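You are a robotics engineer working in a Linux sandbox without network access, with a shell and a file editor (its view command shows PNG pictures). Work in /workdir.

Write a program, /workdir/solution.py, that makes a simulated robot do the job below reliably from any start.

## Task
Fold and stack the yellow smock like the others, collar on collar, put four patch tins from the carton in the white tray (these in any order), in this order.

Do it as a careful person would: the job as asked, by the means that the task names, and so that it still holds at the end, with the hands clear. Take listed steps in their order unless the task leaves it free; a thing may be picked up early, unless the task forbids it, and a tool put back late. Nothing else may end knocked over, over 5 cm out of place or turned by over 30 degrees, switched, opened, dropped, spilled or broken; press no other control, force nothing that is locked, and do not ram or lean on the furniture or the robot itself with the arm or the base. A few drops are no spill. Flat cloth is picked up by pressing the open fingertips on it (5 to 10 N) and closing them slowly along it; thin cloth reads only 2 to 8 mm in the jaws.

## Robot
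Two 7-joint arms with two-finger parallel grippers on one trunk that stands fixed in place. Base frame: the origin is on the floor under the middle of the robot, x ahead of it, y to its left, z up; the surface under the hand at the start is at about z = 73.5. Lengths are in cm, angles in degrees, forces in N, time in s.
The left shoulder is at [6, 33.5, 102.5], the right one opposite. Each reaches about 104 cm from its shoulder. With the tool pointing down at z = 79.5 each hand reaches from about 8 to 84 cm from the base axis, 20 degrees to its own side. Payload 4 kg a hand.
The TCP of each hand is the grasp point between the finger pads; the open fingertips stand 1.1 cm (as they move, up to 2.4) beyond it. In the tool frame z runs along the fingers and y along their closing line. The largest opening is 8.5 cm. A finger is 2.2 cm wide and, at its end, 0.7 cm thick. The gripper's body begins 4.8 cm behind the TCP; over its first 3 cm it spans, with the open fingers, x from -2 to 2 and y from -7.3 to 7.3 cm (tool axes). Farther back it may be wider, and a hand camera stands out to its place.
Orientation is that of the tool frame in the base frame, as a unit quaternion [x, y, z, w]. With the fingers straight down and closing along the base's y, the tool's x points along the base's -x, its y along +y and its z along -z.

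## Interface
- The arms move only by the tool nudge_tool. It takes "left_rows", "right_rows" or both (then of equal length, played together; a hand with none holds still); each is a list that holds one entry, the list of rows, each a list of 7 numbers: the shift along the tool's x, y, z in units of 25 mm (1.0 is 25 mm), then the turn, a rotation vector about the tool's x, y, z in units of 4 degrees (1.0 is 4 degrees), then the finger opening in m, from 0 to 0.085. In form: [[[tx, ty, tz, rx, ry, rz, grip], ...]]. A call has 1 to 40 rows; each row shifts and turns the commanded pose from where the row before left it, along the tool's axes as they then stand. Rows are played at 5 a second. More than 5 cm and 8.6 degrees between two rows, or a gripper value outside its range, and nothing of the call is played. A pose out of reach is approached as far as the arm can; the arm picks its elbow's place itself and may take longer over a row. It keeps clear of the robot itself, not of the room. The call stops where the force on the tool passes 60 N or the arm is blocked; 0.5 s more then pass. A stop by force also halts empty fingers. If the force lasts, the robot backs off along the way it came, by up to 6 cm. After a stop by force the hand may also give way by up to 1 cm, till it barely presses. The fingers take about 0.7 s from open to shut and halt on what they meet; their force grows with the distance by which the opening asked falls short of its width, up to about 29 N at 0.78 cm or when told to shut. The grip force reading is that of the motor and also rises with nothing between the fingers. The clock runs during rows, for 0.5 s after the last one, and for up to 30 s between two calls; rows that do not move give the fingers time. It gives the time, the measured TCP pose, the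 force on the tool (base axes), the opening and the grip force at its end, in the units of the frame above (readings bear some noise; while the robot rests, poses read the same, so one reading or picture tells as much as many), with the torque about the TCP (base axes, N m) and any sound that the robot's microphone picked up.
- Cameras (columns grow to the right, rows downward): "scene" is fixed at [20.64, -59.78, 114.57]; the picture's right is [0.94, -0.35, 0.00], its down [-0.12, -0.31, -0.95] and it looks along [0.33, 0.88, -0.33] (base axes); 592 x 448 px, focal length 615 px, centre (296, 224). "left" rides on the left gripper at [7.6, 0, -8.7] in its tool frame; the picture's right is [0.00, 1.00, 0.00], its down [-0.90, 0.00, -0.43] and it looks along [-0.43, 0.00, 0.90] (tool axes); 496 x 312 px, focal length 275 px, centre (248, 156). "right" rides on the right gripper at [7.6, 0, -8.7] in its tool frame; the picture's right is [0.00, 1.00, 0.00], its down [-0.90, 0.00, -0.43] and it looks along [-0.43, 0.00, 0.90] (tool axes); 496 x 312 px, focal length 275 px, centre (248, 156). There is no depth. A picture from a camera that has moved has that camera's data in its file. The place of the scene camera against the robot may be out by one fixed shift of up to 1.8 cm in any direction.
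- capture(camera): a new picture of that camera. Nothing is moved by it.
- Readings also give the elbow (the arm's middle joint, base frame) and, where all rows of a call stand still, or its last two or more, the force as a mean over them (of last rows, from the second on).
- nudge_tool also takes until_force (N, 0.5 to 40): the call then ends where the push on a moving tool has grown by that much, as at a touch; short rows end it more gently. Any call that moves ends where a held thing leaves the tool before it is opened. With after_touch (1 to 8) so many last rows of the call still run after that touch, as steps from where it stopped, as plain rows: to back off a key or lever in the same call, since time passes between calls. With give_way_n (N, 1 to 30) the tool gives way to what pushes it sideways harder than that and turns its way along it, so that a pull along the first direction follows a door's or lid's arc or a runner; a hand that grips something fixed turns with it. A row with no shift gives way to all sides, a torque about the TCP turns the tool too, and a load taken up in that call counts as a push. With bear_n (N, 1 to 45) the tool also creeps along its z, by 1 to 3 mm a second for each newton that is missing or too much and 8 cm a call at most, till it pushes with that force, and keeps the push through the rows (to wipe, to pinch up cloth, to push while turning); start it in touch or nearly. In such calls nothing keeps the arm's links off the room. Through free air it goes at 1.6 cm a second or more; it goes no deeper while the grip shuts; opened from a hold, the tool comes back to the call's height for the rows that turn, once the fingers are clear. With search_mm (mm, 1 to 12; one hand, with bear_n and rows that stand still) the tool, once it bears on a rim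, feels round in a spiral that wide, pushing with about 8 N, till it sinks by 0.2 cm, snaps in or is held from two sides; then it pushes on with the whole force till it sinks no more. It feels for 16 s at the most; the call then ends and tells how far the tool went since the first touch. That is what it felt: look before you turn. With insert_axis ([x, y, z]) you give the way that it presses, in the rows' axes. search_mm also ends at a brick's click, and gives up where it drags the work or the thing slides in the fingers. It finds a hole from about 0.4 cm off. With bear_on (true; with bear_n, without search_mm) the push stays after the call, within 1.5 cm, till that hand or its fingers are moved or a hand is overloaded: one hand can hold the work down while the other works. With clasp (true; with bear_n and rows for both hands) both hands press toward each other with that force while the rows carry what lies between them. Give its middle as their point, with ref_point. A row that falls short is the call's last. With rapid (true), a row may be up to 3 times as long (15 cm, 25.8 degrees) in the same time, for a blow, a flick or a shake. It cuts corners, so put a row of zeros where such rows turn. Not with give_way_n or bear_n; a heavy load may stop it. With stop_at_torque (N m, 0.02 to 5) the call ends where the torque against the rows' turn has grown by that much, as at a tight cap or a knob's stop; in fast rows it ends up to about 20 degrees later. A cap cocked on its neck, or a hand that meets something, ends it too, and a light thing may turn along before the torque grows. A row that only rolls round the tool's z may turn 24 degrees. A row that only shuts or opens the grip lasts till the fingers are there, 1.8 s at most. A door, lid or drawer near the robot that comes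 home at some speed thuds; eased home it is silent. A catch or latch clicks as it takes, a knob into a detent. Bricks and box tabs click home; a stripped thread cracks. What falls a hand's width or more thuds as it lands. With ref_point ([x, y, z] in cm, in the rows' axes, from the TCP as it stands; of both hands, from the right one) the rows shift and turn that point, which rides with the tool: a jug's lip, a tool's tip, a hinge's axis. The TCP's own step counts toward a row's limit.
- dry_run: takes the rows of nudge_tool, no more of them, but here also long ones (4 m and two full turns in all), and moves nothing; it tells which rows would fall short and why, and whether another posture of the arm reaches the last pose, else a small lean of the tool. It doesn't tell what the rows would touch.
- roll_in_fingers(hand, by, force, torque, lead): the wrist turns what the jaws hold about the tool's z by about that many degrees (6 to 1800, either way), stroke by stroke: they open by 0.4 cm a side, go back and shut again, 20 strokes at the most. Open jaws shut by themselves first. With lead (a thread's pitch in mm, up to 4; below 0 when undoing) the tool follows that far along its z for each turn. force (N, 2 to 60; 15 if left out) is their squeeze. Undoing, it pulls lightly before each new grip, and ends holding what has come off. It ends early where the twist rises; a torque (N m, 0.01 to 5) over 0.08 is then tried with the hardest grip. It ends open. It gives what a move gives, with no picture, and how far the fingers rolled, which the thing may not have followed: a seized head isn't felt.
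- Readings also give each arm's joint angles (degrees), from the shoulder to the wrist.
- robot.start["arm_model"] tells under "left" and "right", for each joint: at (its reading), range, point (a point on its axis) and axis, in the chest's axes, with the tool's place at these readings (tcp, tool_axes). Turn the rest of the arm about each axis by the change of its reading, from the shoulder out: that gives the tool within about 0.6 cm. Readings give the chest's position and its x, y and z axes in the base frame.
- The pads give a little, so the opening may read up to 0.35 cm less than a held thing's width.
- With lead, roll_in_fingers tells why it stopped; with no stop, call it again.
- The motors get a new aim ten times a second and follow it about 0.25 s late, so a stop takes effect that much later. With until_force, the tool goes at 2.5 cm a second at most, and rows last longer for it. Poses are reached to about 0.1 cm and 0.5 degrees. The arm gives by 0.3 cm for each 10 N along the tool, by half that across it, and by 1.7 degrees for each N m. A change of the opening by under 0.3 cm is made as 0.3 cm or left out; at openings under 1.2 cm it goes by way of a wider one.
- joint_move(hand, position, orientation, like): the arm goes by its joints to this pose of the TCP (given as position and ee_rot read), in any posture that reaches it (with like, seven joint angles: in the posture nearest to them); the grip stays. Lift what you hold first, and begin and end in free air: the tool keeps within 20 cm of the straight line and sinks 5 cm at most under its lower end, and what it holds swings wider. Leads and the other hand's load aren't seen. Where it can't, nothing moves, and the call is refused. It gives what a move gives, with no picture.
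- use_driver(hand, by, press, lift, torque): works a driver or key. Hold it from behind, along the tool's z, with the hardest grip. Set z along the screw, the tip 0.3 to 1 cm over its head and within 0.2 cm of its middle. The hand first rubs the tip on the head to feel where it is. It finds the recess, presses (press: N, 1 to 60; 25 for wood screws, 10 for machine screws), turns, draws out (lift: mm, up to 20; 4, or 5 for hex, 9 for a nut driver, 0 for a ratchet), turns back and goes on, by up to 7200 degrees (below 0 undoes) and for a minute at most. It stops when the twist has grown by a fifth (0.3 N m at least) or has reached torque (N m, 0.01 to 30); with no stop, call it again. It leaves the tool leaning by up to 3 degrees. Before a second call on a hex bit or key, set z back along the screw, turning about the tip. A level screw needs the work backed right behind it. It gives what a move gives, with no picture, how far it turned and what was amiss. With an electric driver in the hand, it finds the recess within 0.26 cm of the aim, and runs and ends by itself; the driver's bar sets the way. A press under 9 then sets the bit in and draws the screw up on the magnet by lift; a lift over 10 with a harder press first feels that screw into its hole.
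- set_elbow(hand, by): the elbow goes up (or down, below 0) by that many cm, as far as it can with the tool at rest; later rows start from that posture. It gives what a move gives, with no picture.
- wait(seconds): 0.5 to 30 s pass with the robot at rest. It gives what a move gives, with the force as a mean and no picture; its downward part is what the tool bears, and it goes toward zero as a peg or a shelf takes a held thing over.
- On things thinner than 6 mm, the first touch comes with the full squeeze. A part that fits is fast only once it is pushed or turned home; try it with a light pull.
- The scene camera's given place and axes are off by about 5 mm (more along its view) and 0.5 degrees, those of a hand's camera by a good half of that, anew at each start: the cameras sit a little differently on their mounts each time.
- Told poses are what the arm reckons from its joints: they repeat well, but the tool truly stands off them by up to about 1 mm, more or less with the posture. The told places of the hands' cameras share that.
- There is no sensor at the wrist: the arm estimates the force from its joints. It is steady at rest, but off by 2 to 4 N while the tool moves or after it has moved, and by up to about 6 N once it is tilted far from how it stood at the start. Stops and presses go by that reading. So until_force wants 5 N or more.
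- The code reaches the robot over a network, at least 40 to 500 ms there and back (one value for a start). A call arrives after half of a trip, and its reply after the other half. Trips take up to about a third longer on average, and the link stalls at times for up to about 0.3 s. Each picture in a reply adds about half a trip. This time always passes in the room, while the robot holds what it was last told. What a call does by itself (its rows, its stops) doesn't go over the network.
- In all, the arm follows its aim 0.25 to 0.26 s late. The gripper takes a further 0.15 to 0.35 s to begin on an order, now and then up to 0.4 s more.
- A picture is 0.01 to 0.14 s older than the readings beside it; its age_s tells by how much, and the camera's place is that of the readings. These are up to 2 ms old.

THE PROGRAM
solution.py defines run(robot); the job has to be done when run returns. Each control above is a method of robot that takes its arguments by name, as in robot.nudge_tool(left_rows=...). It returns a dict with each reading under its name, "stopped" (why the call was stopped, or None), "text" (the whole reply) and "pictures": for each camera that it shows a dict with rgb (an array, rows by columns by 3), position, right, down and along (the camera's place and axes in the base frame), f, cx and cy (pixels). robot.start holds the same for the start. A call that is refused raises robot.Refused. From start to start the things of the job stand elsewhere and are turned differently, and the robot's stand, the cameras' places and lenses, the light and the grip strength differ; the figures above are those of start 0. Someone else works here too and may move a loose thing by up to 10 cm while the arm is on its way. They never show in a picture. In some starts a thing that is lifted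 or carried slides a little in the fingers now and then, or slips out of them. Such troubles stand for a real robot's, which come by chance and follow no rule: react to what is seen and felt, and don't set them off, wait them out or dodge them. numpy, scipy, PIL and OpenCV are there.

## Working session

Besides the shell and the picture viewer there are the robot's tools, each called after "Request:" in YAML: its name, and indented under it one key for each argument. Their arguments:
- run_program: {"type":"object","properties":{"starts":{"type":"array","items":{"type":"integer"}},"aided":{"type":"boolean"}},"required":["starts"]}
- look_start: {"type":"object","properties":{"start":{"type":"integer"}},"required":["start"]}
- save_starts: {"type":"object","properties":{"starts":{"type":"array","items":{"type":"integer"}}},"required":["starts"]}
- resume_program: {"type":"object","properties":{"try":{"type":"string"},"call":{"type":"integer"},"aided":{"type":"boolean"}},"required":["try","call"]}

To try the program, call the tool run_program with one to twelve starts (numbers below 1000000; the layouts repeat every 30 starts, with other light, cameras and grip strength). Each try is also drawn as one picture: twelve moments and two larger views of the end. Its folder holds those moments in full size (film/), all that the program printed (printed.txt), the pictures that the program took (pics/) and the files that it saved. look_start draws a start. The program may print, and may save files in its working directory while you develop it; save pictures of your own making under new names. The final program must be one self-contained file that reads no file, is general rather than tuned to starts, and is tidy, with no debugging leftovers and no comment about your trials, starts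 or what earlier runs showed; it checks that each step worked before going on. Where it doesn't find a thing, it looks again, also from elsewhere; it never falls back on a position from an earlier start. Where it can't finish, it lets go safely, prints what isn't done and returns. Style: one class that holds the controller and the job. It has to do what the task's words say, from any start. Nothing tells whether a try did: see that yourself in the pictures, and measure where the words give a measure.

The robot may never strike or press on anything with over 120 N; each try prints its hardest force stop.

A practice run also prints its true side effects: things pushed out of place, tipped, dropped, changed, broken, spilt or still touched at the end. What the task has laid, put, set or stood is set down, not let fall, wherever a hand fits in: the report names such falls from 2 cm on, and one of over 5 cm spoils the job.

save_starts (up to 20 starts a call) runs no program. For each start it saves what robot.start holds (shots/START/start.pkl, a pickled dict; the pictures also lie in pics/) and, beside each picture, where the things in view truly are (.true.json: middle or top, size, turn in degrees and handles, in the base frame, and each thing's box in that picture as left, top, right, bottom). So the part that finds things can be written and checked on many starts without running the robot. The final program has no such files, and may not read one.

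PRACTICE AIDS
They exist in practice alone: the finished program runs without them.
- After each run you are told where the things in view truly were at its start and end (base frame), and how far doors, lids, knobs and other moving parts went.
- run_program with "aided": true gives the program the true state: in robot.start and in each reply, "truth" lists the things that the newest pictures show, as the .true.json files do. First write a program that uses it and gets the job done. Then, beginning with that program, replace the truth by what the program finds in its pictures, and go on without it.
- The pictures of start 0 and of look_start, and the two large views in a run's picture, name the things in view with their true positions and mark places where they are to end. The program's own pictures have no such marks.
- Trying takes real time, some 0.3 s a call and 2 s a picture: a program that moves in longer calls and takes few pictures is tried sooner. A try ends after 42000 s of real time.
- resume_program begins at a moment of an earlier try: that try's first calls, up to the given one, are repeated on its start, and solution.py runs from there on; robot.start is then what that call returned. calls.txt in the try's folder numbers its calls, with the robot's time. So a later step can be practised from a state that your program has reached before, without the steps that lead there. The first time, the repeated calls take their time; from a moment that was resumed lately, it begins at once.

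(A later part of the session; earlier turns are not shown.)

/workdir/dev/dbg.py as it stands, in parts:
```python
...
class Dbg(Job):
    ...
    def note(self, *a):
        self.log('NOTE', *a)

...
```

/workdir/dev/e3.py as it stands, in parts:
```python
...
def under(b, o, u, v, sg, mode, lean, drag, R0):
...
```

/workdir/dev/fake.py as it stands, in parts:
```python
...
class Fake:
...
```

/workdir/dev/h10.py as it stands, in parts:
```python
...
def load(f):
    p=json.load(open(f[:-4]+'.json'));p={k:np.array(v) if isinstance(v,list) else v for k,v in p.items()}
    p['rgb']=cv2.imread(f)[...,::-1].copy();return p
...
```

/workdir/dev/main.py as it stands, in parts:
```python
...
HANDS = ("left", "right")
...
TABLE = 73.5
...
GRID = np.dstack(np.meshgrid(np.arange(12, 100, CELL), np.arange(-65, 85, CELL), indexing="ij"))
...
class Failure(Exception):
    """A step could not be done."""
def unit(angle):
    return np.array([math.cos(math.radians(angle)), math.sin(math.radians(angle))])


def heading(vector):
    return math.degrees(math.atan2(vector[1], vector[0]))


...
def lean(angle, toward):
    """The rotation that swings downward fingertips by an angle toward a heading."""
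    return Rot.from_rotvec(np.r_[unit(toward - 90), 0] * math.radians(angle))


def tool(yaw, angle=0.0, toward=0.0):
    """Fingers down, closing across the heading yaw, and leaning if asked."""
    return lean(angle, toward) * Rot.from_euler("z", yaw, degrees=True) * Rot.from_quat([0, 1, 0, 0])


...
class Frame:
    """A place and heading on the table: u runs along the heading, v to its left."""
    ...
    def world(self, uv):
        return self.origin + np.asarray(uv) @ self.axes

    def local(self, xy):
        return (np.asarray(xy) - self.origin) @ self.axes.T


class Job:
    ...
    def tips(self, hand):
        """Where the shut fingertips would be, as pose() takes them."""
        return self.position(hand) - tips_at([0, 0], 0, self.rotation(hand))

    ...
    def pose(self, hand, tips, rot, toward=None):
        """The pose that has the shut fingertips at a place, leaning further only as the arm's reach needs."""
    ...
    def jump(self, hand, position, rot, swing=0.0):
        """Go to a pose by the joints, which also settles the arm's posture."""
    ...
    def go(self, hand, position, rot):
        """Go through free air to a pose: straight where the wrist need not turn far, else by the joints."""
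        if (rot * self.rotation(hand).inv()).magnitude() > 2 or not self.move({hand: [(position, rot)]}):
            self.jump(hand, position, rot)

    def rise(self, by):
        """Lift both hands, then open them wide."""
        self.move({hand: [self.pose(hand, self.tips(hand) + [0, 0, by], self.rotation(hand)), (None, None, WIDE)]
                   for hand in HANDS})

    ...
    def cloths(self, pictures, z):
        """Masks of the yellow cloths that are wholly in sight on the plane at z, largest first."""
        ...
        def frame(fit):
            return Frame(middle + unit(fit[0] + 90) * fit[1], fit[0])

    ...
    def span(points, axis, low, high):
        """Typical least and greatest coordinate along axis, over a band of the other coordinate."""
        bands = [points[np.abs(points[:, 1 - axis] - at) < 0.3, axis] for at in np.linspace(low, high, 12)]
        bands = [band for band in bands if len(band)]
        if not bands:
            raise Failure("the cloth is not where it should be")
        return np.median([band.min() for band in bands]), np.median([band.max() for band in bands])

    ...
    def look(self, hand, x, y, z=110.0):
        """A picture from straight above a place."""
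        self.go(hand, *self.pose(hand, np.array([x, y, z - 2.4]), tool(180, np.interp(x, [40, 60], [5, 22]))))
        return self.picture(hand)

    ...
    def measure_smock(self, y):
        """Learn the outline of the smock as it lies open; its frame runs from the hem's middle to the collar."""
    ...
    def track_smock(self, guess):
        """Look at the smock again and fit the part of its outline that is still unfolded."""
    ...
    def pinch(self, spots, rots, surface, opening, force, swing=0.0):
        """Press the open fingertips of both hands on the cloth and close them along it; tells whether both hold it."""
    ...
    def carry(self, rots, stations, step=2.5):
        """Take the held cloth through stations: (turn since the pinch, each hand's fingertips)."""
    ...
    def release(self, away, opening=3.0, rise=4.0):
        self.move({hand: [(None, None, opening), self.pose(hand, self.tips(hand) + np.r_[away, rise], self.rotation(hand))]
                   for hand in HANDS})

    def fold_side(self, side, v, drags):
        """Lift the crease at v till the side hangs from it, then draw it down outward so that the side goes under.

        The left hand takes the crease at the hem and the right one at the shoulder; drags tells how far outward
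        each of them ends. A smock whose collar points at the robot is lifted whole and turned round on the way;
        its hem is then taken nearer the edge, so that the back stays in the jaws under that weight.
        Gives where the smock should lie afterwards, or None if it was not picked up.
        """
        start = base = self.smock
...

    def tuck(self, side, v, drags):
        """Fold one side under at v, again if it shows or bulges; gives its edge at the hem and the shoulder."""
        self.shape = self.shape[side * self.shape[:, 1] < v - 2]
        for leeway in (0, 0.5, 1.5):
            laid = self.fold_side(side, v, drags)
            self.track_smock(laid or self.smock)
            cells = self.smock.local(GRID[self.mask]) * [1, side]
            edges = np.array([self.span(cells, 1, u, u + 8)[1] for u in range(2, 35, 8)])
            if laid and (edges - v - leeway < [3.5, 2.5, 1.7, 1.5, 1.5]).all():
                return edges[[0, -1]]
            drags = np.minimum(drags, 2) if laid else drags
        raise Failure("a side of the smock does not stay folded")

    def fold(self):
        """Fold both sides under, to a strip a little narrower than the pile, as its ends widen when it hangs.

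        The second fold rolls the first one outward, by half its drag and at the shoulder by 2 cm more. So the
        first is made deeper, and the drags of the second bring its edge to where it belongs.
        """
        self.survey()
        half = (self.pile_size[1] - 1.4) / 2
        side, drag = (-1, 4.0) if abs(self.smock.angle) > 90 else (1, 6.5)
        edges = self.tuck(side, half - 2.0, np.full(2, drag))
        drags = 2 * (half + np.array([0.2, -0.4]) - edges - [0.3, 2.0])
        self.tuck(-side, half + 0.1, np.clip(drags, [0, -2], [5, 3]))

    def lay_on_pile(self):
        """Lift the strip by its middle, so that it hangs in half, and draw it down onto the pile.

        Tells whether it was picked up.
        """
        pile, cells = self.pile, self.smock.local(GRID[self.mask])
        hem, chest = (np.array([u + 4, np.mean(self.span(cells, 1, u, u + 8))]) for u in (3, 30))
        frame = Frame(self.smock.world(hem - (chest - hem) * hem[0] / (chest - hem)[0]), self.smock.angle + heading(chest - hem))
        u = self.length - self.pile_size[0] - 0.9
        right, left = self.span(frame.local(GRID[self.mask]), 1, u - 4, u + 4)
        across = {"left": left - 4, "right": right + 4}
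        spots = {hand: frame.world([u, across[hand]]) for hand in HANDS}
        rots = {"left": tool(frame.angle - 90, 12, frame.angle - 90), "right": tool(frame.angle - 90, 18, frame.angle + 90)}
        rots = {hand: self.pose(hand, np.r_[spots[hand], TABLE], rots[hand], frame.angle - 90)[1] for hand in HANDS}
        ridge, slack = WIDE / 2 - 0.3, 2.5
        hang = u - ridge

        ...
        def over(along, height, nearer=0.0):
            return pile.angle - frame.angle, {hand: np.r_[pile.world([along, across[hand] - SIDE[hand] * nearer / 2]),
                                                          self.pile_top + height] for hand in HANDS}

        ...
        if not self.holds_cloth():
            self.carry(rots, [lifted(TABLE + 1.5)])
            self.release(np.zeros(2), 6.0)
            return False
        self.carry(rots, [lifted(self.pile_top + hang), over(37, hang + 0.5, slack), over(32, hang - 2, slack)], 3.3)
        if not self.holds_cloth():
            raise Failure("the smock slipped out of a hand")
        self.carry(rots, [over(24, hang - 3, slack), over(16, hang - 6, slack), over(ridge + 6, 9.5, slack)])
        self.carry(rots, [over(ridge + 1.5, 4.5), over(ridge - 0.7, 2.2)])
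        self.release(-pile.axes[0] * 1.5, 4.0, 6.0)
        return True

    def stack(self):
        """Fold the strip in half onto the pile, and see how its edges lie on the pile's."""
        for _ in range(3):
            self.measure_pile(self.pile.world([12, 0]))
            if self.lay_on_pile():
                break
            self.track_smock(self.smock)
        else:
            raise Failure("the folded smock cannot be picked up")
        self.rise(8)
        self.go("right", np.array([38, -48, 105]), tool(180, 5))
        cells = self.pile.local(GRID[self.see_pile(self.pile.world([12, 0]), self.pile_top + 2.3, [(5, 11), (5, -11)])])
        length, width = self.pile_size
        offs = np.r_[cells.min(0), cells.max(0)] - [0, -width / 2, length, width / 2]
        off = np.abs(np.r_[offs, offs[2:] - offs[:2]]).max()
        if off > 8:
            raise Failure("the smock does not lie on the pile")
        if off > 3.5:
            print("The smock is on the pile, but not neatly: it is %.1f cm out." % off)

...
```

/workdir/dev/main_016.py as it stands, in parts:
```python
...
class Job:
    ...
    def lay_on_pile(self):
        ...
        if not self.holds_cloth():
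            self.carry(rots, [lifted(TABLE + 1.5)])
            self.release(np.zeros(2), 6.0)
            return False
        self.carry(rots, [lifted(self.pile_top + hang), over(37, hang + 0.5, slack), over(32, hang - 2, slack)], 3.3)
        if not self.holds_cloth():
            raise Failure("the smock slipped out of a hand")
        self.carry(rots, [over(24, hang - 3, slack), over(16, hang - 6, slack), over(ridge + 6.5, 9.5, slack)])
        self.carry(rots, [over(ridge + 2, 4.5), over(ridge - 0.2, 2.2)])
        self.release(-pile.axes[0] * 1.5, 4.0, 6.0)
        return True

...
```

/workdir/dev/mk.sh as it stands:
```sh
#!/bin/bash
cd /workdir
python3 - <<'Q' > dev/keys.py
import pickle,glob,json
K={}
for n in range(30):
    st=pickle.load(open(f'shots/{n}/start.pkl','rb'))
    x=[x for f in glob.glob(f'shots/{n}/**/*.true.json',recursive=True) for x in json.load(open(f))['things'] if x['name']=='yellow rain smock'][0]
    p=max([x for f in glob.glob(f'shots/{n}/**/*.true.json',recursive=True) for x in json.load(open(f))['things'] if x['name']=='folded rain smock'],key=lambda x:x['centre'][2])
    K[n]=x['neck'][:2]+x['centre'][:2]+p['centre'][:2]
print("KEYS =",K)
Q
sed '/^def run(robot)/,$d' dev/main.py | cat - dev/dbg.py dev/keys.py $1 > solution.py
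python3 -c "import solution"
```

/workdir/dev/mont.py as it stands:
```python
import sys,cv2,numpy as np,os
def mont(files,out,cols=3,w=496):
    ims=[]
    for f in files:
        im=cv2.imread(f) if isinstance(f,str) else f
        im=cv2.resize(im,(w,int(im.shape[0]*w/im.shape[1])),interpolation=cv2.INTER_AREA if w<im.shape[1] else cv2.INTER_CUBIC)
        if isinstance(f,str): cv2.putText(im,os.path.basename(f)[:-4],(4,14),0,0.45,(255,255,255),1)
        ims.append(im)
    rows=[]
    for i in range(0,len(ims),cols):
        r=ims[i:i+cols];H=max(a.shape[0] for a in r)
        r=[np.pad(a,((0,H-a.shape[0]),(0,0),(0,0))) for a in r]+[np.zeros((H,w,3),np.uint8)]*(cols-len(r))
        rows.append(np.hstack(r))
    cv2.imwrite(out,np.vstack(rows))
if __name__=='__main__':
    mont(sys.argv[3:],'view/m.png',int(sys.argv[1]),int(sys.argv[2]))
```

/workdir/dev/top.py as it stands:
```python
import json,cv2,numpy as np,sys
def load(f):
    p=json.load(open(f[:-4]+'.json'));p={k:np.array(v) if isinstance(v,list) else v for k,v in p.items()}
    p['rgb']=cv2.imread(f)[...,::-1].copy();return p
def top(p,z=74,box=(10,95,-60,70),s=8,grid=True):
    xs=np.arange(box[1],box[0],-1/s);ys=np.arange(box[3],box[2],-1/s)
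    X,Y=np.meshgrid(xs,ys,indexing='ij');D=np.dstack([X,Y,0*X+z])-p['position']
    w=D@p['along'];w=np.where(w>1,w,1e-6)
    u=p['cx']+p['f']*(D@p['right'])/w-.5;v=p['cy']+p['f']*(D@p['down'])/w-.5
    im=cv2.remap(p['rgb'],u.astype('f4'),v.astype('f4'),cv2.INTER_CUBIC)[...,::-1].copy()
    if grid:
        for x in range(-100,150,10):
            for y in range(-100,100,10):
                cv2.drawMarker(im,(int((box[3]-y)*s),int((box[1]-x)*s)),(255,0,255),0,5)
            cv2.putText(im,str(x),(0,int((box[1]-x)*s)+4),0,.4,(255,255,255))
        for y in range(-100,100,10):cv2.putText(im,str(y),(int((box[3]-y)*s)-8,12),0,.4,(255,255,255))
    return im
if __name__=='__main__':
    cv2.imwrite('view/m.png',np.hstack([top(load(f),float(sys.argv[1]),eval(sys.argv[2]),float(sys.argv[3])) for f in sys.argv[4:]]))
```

Request:
resume_program:
  try: "023_start246"
  call: 26

```text
start 246: the program ran to its end; ended at 68 s after 12 calls; force stops 0; side effects: smock is still touched; picture: runs/026_start246/film.png
truly, at the start (base frame, cm): yellow rain smock middle [49.2, -17.0, 73.9], its own corners (two of the hem, then the upper outer ends) [[75.2, -35.1, 74.2], [75.0, 0.7, 74.7], [36.7, 10.1, 74.5], [36.9, -44.3, 74.5]], the middle of its top edge [26.8, -17.1, 73.7], 100% lying open; patch tin middle [75.2, 18.4, 75.2], turned -5.0 degrees; white tray top [68.9, 49.9, 73.9], turned -108.0 degrees; patch tin middle [74.9, 26.8, 75.2], turned 41.0 degrees; patch tin middle [66.1, 26.5, 75.2], turned 18.0 degrees; patch tin middle [66.4, 18.1, 75.2], turned -28.0 degrees; order tray middle [68.9, 49.9, 75.0], turned -108.0 degrees; folded rain smock middle [40.1, 25.1, 79.6], turned -90.0 degrees; folded rain smock middle [40.3, 26.1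, 77.5], turned -89.0 degrees; folded rain smock middle [39.9, 25.1, 75.6], turned -91.0 degrees; brown work board middle [40.3, 25.2, 74.0], turned -90.0 degrees; carton middle [70.7, 22.5, 74.2], turned 2.0 degrees
truly, at the end (base frame, cm): yellow rain smock middle [48.4, -16.7, 98.9], its own corners (two of the hem, then the upper outer ends) [[69.7, -9.3, 91.0], [71.8, -13.9, 106.0], [35.3, -13.2, 94.9], [37.4, -21.6, 79.3]], the middle of its top edge [28.5, -15.8, 105.9], 29% lying open; patch tin middle [75.2, 18.4, 75.2], turned -5.0 degrees; patch tin middle [74.9, 26.8, 75.2], turned 41.0 degrees
6 0.28 0.36 [-0.6, -1.3, 0.7] [1.8, 0.2, -2.4]
14 0.28 0.36 [0.5, -1.5, -0.6] [-0.4, -0.3, -2.1]
26 0.28 0.36 [0.3, -3.0, 0.9] [-1.5, 0.8, -0.9]
39 0.28 0.36 [0.3, -1.5, 0.9] [1.0, -0.1, -1.4]
```

```bash
cd /workdir; python3 dev/mont.py 4 420 runs/026_start246/pics/*scene.png runs/026_start246/pics/*left.png
```

```text
(no output)
```

View /workdir/view/m.png

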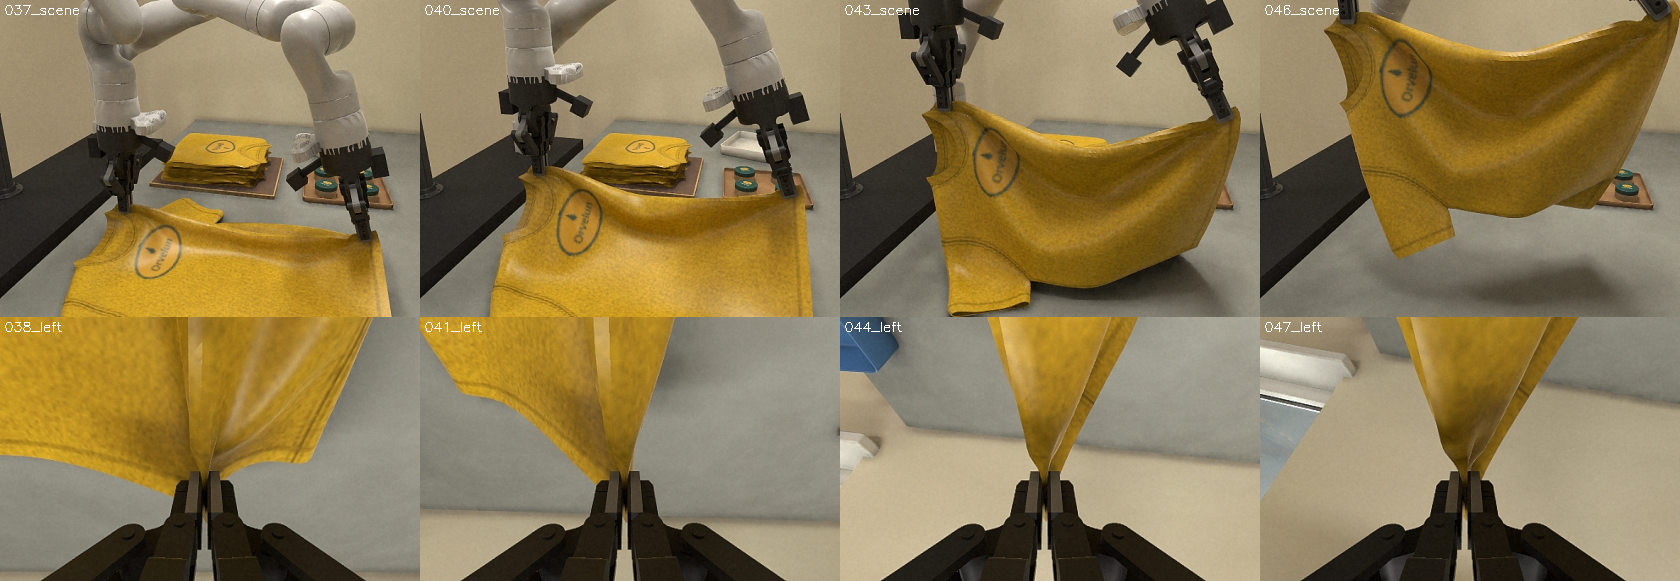

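```bash
cd /workdir
python3 - <<'Q'
s=open('dev/main.py').read()
old=s[s.index("    def fold_side(self"):s.index("    def tuck(self")]
new='''    def line(self, side, v):
        """Where the hands take the smock's lengthwise line at v: the left one at the hem, the right one at the top."""
        top = self.span(self.body, 0, side * v - 0.5, side * v + 0.5)[1]
        return np.array([[2.5, side * (v + 0.25)], [top - 2.8, side * (v - 0.25)]])

    def station(self, frame, ends, across, heights):
        """The hands over the ends of a line, moved across, as if the smock lay in that frame."""
        places = frame.world(ends + np.outer(np.broadcast_to(across, 2), [0, 1]))
        return frame.angle - self.smock.angle, dict(zip(HANDS, np.c_[places, TABLE + np.broadcast_to(heights, 2)]))

    def draw(self, ends, lift, lay):
        """Pinch the ends of a line, lift and lay them through stations, and let go; tells whether they were held."""
        spots = dict(zip(HANDS, self.smock.world(ends)))
        far = max(HANDS, key=lambda hand: spots[hand][0])
        ahead = heading(spots[far] - self.smock.world(ends.mean(0)))
        rots = {"left": tool(180 + self.smock.angle), "right": tool(180 + ahead)}
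        rots[far] = lean(15, ahead) * rots[far]
        rots = {hand: self.pose(hand, np.r_[spots[hand], TABLE], rots[hand], ahead)[1] for hand in HANDS}
        rightmost = min(tips["right"][1] for _, tips in lift + lay)
        if not self.pinch(spots, rots, TABLE + 0.2, 4.0, 7, float(np.clip(-2 * (rightmost + 6), 0, 32))):
            return False
        self.carry(rots, [self.station(self.smock, ends, -np.sign(ends[0, 1]), 3)] + lift, 3)
        self.carry(rots, lay)
        self.release(2 * unit(heading(lay[-1][1]["left"] - lay[-2][1]["left"])))
        return True

    def turn_round(self):
        """Lift the whole smock by one side, turn it till its collar points ahead, and draw it down on the table.

        The hem is taken at its side seam, where front and back hang together. The end of that side's sleeve comes
        to lie under the smock.
        """
        start, v = self.smock, self.hem - 2.4
        ends, hang = self.line(-1, v), self.sleeve + v
        middle, right = ends.mean(0), start.world([self.length / 2, 0])[1] - 21
        near = np.array([27, max(right, -34)])
        goal = Frame([0, 0], heading([67, max(right, -41)] - near))
        goal = Frame(near - goal.world(ends[0]), goal.angle)
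        first, last = (np.array([44, frame.world(middle + [0, inward])[1]]) for frame, inward in ((start, 10), (goal, hang - 4)))
        lift = []
        for part in np.linspace(0, 1, 9):
            turned = Frame([0, 0], start.angle + (goal.angle - start.angle) % 360 * part)
            lift.append(self.station(Frame(first + (last - first) * part - turned.world(middle), turned.angle), ends, 0, hang + 2))
        lay = [self.station(goal, ends, inward * hang, [max(height * (hang - 7), 0.9), max(height * hang, 0.9)])
               for inward, height in ((0.88, 0.92), (0.5, 0.54), (0.13, 0.16), (0, 0))]
        held = self.draw(ends, lift, lay)
        if held:
            self.shape = self.shape[(self.shape[:, 1] > 2 - v) | (self.shape[:, 0] < self.length / 2)]
        self.track_smock(goal if held else start)

    def fold_side(self, side, v, drags):
        """Lift the crease at v till the side hangs from it, then draw it down outward so that the side goes under.

        drags tells how far outward each hand ends. Tells whether the smock was picked up.
        """
        ends, sleeve, hem, pulls = self.line(side, v), self.sleeve - v, self.hem - v, np.maximum(drags, 2.5)
        lifted, *lay = (self.station(self.smock, ends, side * outward, heights) for outward, heights in (
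            (-sleeve - 7, [hem + 4.5, sleeve + 1.5]), (drags - pulls + 4 - sleeve, [hem + 1.5, sleeve - 3]),
            (drags - pulls / 2 - 4, [5.5, 8]), (drags - 2, [2.6, 3.3]), (drags, 0.9)))
        held = self.draw(ends, [lifted], lay)
        self.track_smock(Frame(self.smock.world([0, held * side * (drags.mean() + 1)]), self.smock.angle))
        return held

'''
s=s.replace(old,new)
def rep(a,b):
    global s
    assert s.count(a)==1,a
    s=s.replace(a,b)
rep('''            self.track_smock(laid or self.smock)
''','')
rep('''        half = (self.pile_size[1] - 1.4) / 2
        side, drag = (-1, 4.0) if abs(self.smock.angle) > 90 else (1, 6.5)
        edges = self.tuck(side, half - 2.0, np.full(2, drag))
''','''        for _ in range(3):
            if abs(self.smock.angle) > 90:
                self.turn_round()
        if abs(self.smock.angle) > 90:
            raise Failure("the smock cannot be turned round")
        half = (self.pile_size[1] - 1.4) / 2
        edges = self.tuck(1, half - 2.0, np.full(2, 6.5))
''')
rep("self.tuck(-side, half + 0.1","self.tuck(-1, half + 0.1")
open('dev/main.py','w').write(s)
Q
cat dev/fake.py; cat dev/t_fake.py; python3 - <<'Q'
import json,glob
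print([x for f in glob.glob('/workdir/shots/8/**/*.true.json',recursive=True) for x in json.load(open(f))['things'] if x['name'] in('carton','smock tub')][:3])
Q
```

```text
# kinematic stand-in: follows rows exactly, tracks joints by IK, reports misses
import sys;sys.path[:0]=['/workdir','/workdir/dev']
import pickle,numpy as np
from scipy.spatial.transform import Rotation as Rot
from kin import Arm
class Fake:
    def __init__(s,n):
        s.start=pickle.load(open(f'/workdir/shots/{n}/start.pkl','rb')); s.st=dict(s.start); s.st.update(stopped=None,text='')
        s.arm={h:Arm(s.start['arm_model'][h],np.array(s.start['chest position'])) for h in('left','right')}
        s.notes=[];s.rows=0;s.minclear=99;s.tag=''
    def put(s,h,p,R,q=None):
        q,e=s.arm[h].ik(p,R,s.st[h+'_joint angles'] if q is None else q,margin=1)
        if e>0.3: s.notes.append((s.tag,h,np.round(p).tolist(),round(e,1),np.round(q).astype(int).tolist()))
        s.st[h+'_position']=list(p);s.st[h+'_ee_rot']=R.as_quat().tolist();s.st[h+'_joint angles']=q.tolist()
    def joint_move(s,hand,position,orientation,like):
        s.put(hand,np.array(position),Rot.from_quat(orientation),like);return dict(s.st)
    def nudge_tool(s,left_rows=None,right_rows=None,**k):
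        n=len((left_rows or right_rows)[0]);s.rows+=n
        for i in range(n):
            for h,r in(('left',left_rows),('right',right_rows)):
                if r:
                    w=np.array(r[0][i]);R=Rot.from_quat(s.st[h+'_ee_rot'])
                    s.put(h,s.st[h+'_position']+R.apply(w[:3]*2.5),R*Rot.from_rotvec(np.radians(w[3:6]*4)))
        return dict(s.st)
    def capture(s,camera): return {'pictures':s.start['pictures']}
from fake import *
import solution as S,time
LAY=pickle.load(open('/workdir/dev/lay.pkl','rb'))
for n in map(int,sys.argv[1:]):
    r=Fake(n);j=S.Dbg(r);j.log=lambda*a:0;L=LAY[n]
    j.path,j.BITE,j.INSET,j.FORCE,j.LONGER=S.pathD,8,4.5,7,1.1
    j.jump("left",(42,36,112),S.tool(180,5));j.jump("right",(40,-12,110),S.tool(180,5))
    j.smock=S.Frame(L['hem'],L['ang']);j.body=np.array([[u,v] for u in(0,46.3) for v in np.arange(-13,13,.1)]);j.sleeve,j.hem,j.length=27.2,17.9,50.3
    a=L['pile']['yaw']+90;j.pile=S.Frame(L['pile']['centre'][:2]-S.unit(a)*12,a);j.pile_top=80.5;j.pile_size=np.array([24.6,22])
    side,goal=1,None
    if abs(j.smock.angle)>90: side=-1;goal=S.Frame([25.5,max(-33,j.smock.world([25,0])[1]-20)+9.6],0)
    r.tag='f1';j.smock=j.fold_side(side,9.6,5,goal);j.look('left',42,30)
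    r.tag='f2';j.smock=j.fold_side(-side,11,2);r.tag='st';j.stack(np.mgrid[0:50:.25,-11:11.1:.25].reshape(2,-1).T)
    out=[]
    if L['tray'] is not None and L['tins']:
        r.tag='tin';j.look("left",65,38,104);b=L['tray'];tray=S.Frame(b.mean(0),S.heading(b[2]-b[0]));tins=[np.array(t[:2]) for t in L['tins']]
        j.holds_tin=lambda:True
        for i in range(4):
            o=tins[:i]+tins[i+1:];j.find_tins=lambda p:[tins[i]];t=time.time();pl,yaw=j.free_place(tray,o);t=time.time()-t
            j.move_tin(tins[i],o,tray);tins[i]=pl;out.append((*tray.local(pl).round(1).tolist(),round(yaw),round(j.room(pl,yaw,5.6,o,tray),1)))
    print(n,r.rows,len(r.notes),r.notes[:1],r.notes[-1:],out,round(t,1))
[{'name': 'carton', 'centre': [74.0, 15.8, 74.2], 'size': [19.0, 18.0, 1.4], 'yaw': 29.0, 'tilt': 0, 'foot_top_z': [73.5, 74.9], 'box': [405, 229, 556, 296]}, {'name': 'carton', 'centre': [74.0, 15.8, 74.2], 'size': [19.0, 18.0, 1.4], 'yaw': 29.0, 'tilt': 0, 'foot_top_z': [73.5, 74.9], 'box': [332, 184, 453, 268]}, {'name': 'carton', 'centre': [74.0, 15.8, 74.2], 'size': [19.0, 18.0, 1.4], 'yaw': 29.0, 'tilt': 0, 'foot_top_z': [73.5, 74.9], 'box': [148, 177, 274, 296]}]
```

```bash
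cd /workdir; sed -i 's/((start, 10), (goal, hang - 4))/((start, 10), (goal, hang))/; s/((0.88, 0.92), (0.5, 0.54), (0.13, 0.16), (0, 0))/((0.95, 0.92), (0.54, 0.54), (0.13, 0.16), (0, 0))/' dev/main.py
cat > dev/t_turn.py <<'Q'
from fake import *
import main as S,glob,json,cv2
from top import load
j0=S.Job.__new__(S.Job);j0.see_smock=lambda y,l:j0.cloths([load(f) for f in sorted(glob.glob('/workdir/runs/023_start249/pics/*_right.png'))[1:3]],74.2)[0];j0.measure_smock(0)
def box(x):return S.Frame(x['centre'][:2],x['yaw']).world(np.array([[1,1],[1,-1],[-1,-1],[-1,1]])*x['size'][:2]/2).astype('f4')
for n in (3,4,5,6,8,9,11,14,19,21,22,23,24,27,28,29):
    T={x['name']:x for f in glob.glob(f'/workdir/shots/{n}/**/*.true.json',recursive=True) for x in json.load(open(f))['things']}
    r=Fake(n);r.Refused=KeyError;j=S.Job(r);j.__dict__.update({k:getattr(j0,k) for k in('body','shape','length','sleeve','hem')})
    x=T['yellow rain smock'];c=np.array(x['own_corners'])[:,:2];o=(c[0]+c[1])/2;j.smock=S.Frame(o,S.heading(x['neck'][:2]-o))
    j.jump("left",(42,36,112),S.tool(180,5));j.jump("right",(40,-12,110),S.tool(180,5))
    j.smock_unmoved=j.holds_cloth=lambda:True
    def track(g):
        j.rise(8);j.go("left",np.array([42,30,113.]),S.tool(180,5));j.look("right",40,-20);j.look("right",60,-20);j.smock=g
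    j.track_smock=track
    r.tag='turn';j.turn_round();g=j.smock;P=g.world(j0.shape[j0.shape[:,1]>-15.5])
    d={k[:6]:round(min(-cv2.pointPolygonTest(box(T[k]),tuple(map(float,p)),True) for p in P),1) for k in('carton','smock tub','brown work board') if k in T}
    r.tag='f1';j.fold_side(1,8.35,np.full(2,6.5));r.tag='f2';j.fold_side(-1,10.45,np.array([3,0.]))
    print(n,g.origin.round(),round(g.angle),d,len(r.notes),r.notes[:1],r.notes[-1:])
Q
cd dev; python3 t_turn.py
```

```text
3 [ 26. -18.] -6 {'carton': 5.8, 'brown ': 11.8} 9 [('turn', 'left', [36.0, 19.0, 122.0], np.float64(0.4), [66, 14, 47, 64, 1, 116, 46])] [('turn', 'left', [26.0, 12.0, 122.0], np.float64(0.4), [-1, 12, -56, 68, 1, 116, -37])]
4 [ 24. -17.] 0 {'carton': 4.7, 'brown ': 11.9} 8 [('turn', 'left', [33.0, 21.0, 122.0], np.float64(0.4), [75, 10, 59, 70, 1, 116, 41])] [('turn', 'left', [26.0, 15.0, 122.0], np.float64(0.5), [-14, 11, -64, 71, 1, 116, -33])]
5 [ 26. -18.] -6 {'carton': 6.2, 'brown ': 13.9} 8 [('turn', 'left', [35.0, 18.0, 122.0], np.float64(0.5), [67, 13, 47, 65, 1, 116, 43])] [('turn', 'left', [26.0, 12.0, 122.0], np.float64(0.4), [-2, 13, -56, 68, 1, 116, -38])]
6 [ 26. -18.] -6 {'carton': 6.9, 'brown ': 10.5} 9 [('turn', 'left', [35.0, 18.0, 122.0], np.float64(0.4), [66, 14, 47, 65, 1, 116, 45])] [('turn', 'left', [26.0, 12.0, 122.0], np.float64(0.4), [-2, 12, -56, 68, 1, 116, -38])]
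8 [ 27. -18.] -10 {'carton': 0.7, 'brown ': 12.7} 11 [('turn', 'left', [41.0, 16.0, 122.0], np.float64(0.3), [57, 20, 39, 55, 0, 116, 62])] [('turn', 'left', [26.0, 11.0, 122.0], np.float64(0.6), [5, 12, -49, 67, 1, 116, -33])]
9 [ 24. -17.] 0 {'carton': 4.7, 'brown ': 14.3} 8 [('turn', 'left', [33.0, 21.0, 122.0], np.float64(0.4), [75, 10, 59, 70, 1, 116, 41])] [('turn', 'left', [26.0, 15.0, 122.0], np.float64(0.4), [-14, 11, -64, 71, 1, 116, -33])]
11 [ 26. -18.] -6 {'carton': 3.4, 'brown ': 14.4} 9 [('turn', 'left', [35.0, 18.0, 122.0], np.float64(0.4), [66, 14, 47, 65, 1, 116, 45])] [('turn', 'left', [26.0, 12.0, 122.0], np.float64(0.4), [-2, 12, -56, 68, 1, 116, -38])]
14 [ 26. -18.] -6 {'carton': 4.4, 'brown ': 12.9} 9 [('turn', 'left', [35.0, 18.0, 122.0], np.float64(0.4), [66, 14, 47, 65, 1, 116, 45])] [('turn', 'left', [26.0, 12.0, 122.0], np.float64(0.4), [-1, 12, -56, 68, 1, 116, -38])]
19 [ 24. -17.] 0 {'carton': 1.4, 'brown ': 12.4} 8 [('turn', 'left', [33.0, 21.0, 122.0], np.float64(0.4), [75, 10, 59, 70, 1, 116, 39])] [('turn', 'left', [26.0, 15.0, 122.0], np.float64(0.4), [-14, 11, -64, 71, 1, 116, -34])]
21 [ 26. -18.] -6 {'carton': 3.0, 'brown ': 15.2} 9 [('turn', 'left', [35.0, 19.0, 122.0], np.float64(0.4), [66, 14, 47, 65, 1, 116, 46])] [('turn', 'left', [26.0, 12.0, 122.0], np.float64(0.4), [-2, 12, -56, 68, 1, 116, -37])]
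22 [ 24. -17.] 0 {'carton': 1.3, 'brown ': 11.4} 8 [('turn', 'left', [33.0, 21.0, 122.0], np.float64(0.3), [75, 11, 59, 70, 1, 116, 41])] [('turn', 'left', [26.0, 15.0, 122.0], np.float64(0.4), [-14, 11, -64, 71, 1, 116, -33])]
23 [ 26. -18.] -6 {'carton': 5.2, 'brown ': 17.3} 9 [('turn', 'left', [35.0, 18.0, 122.0], np.float64(0.4), [66, 14, 47, 65, 1, 116, 45])] [('turn', 'left', [26.0, 12.0, 122.0], np.float64(0.4), [-2, 12, -56, 68, 1, 116, -38])]
24 [24. -7.] 0 {'carton': -0.1, 'brown ': 7.7} 36 [('turn', 'left', [30.0, 30.0, 122.0], np.float64(0.3), [32, 0, 16, 77, 8, 116, 33])] [('turn', 'left', [35.0, 2.0, 101.0], np.float64(0.5), [174, -44, 92, 93, 39, 86, -84])]
27 [ 24. -17.] 0 {'carton': 5.1, 'brown ': 16.9} 8 [('turn', 'left', [33.0, 21.0, 122.0], np.float64(0.4), [75, 10, 59, 70, 1, 116, 40])] [('turn', 'left', [26.0, 15.0, 122.0], np.float64(0.4), [-14, 11, -64, 71, 1, 116, -33])]
28 [ 24. -17.] 0 {'carton': 7.2, 'brown ': 14.4} 8 [('turn', 'left', [33.0, 21.0, 122.0], np.float64(0.4), [75, 10, 59, 70, 1, 116, 41])] [('turn', 'left', [26.0, 15.0, 122.0], np.float64(0.4), [-14, 11, -64, 71, 1, 116, -33])]
29 [ 24. -17.] 0 {'carton': 9.7, 'brown ': 18.0} 8 [('turn', 'left', [33.0, 21.0, 122.0], np.float64(0.3), [75, 11, 59, 69, 1, 116, 42])] [('turn', 'left', [26.0, 15.0, 122.0], np.float64(0.5), [-14, 11, -64, 71, 1, 116, -33])]
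```

```bash
cd /workdir; python3 - <<'Q'
s=open('dev/main.py').read()
old=s[s.index("    def line(self"):s.index("    def draw(self")]
s=s.replace(old,'''    def line(self, at_hem, at_top):
        """Where the hands take a line along the smock: the left one at the hem, the right one at the top."""
        return np.array([[2.5, at_hem], [self.span(self.body, 0, at_top - 0.5, at_top + 0.5)[1] - 2.8, at_top]])

    def station(self, frame, ends, across, heights):
        """The hands over the ends of a line, moved across it, as if the smock lay in that frame."""
        places = frame.world(ends + np.outer(np.broadcast_to(across, 2), unit(heading(ends[1] - ends[0]) + 90)))
        return frame.angle - self.smock.angle, dict(zip(HANDS, np.c_[places, TABLE + np.broadcast_to(heights, 2)]))

''')
old=s[s.index("        start, v = self.smock, self.hem - 2.4"):s.index("    def fold_side(self")]
s=s.replace(old,'''        start, ends = self.smock, self.line(2.2 - self.hem, -0.7 * self.hem)
        middle, hang = ends.mean(0), self.sleeve - ends[1, 1]
        right = start.world([self.length / 2, 0])[1] - 21.5
        near, far = np.array([[27, max(right - 2, -35)], [68, max(right, -41)]])
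        goal = Frame([0, 0], heading(far - near) - heading(ends[1] - ends[0]))
        goal = Frame(near - goal.world(ends[0]), goal.angle)
        first, last = np.array([[45, start.world(middle + [0, 12])[1]], [45, min(goal.world(middle)[1] + hang + 2, 6)]])
        lift = []
        for part in np.linspace(0, 1, 9):
            turned = Frame([0, 0], start.angle + (goal.angle - start.angle) % 360 * part)
            lift.append(self.station(Frame(first + (last - first) * part - turned.world(middle), turned.angle), ends, 0, hang + 2))
        held = self.draw(ends, lift, [self.station(goal, ends, part * (hang + 2), 0.9 + part * (hang - 2)) for part in (1, 0.5, 0)])
        if held:
            self.shape = self.shape[(self.shape[:, 1] > ends[1, 1] + 2) | (self.shape[:, 0] < self.length / 2)]
        self.track_smock(goal if held else start)

''')
s=s.replace('''        ends, sleeve, hem, pulls = self.line(side, v), self.sleeve - v, self.hem - v, np.maximum(drags, 2.5)
''','''        ends = self.line(side * (v + 0.25), side * (v - 0.25))
        sleeve, hem, pulls = self.sleeve - v, self.hem - v, np.maximum(drags, 2.5)
''')
open('dev/main.py','w').write(s)
Q
sed -i 's/j0.shape\[:,1\]>-15.5/j0.shape[:,1]>-13/' dev/t_turn.py; cd dev; python3 t_turn.py
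```

```text
3 [ 27. -19.] -10 {'carton': 8.0, 'brown ': 14.2} 0 [] []
4 [ 25. -19.] -3 {'carton': 7.0, 'brown ': 15.9} 0 [] []
5 [ 27. -19.] -10 {'carton': 8.7, 'brown ': 15.9} 0 [] []
6 [ 27. -19.] -10 {'carton': 10.6, 'brown ': 14.0} 0 [] []
8 [ 28. -19.] -13 {'carton': 2.9, 'brown ': 14.3} 0 [] []
9 [ 25. -19.] -3 {'carton': 7.4, 'brown ': 18.2} 0 [] []
11 [ 27. -19.] -10 {'carton': 5.3, 'brown ': 16.3} 0 [] []
14 [ 27. -19.] -10 {'carton': 8.6, 'brown ': 15.2} 0 [] []
19 [ 25. -19.] -3 {'carton': 5.0, 'brown ': 16.2} 0 [] []
21 [ 27. -19.] -10 {'carton': 4.3, 'brown ': 16.9} 0 [] []
22 [ 25. -19.] -3 {'carton': 4.5, 'brown ': 15.4} 0 [] []
23 [ 27. -19.] -10 {'carton': 7.4, 'brown ': 20.8} 0 [] []
24 [ 25. -10.] -2 {'carton': 2.8, 'brown ': 11.5} 0 [] []
27 [ 25. -19.] -3 {'carton': 7.4, 'brown ': 20.9} 0 [] []
28 [ 25. -19.] -3 {'carton': 9.5, 'brown ': 18.3} 0 [] []
29 [ 25. -19.] -3 {'carton': 12.5, 'brown ': 22.0} 0 [] []
```

```bash
cd /workdir; python3 - <<'Q'
s=open('dev/main.py').read()
def rep(a,b):
    global s
    assert s.count(a)==1,a
    s=s.replace(a,b)
rep("u = self.length - self.pile_size[0] - 0.9","u = self.length - self.pile_size[0] - 0.5")
rep("[over(ridge + 1.5, 4.5), over(ridge - 0.7, 2.2)]","[over(ridge + 2, 4.5), over(ridge - 0.2, 2.2)]")
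open('dev/main.py','w').write(s)
Q
cat > dev/h13.py <<'Q'
class Cloth(Dbg):
    def track_smock(j, guess):
        super().track_smock(guess)
        c = j.smock.local(GRID[j.mask])
        j.note("edges", np.array([j.span(c, 1, u, u + 8) for u in range(2, 35, 8)]).round(1).T.tolist(), round(j.smock.angle))
    def fill_tray(j): pass
def run(robot):
    Cloth(robot).run()
Q
bash dev/mk.sh dev/h13.py
```

```text
(no output)
```

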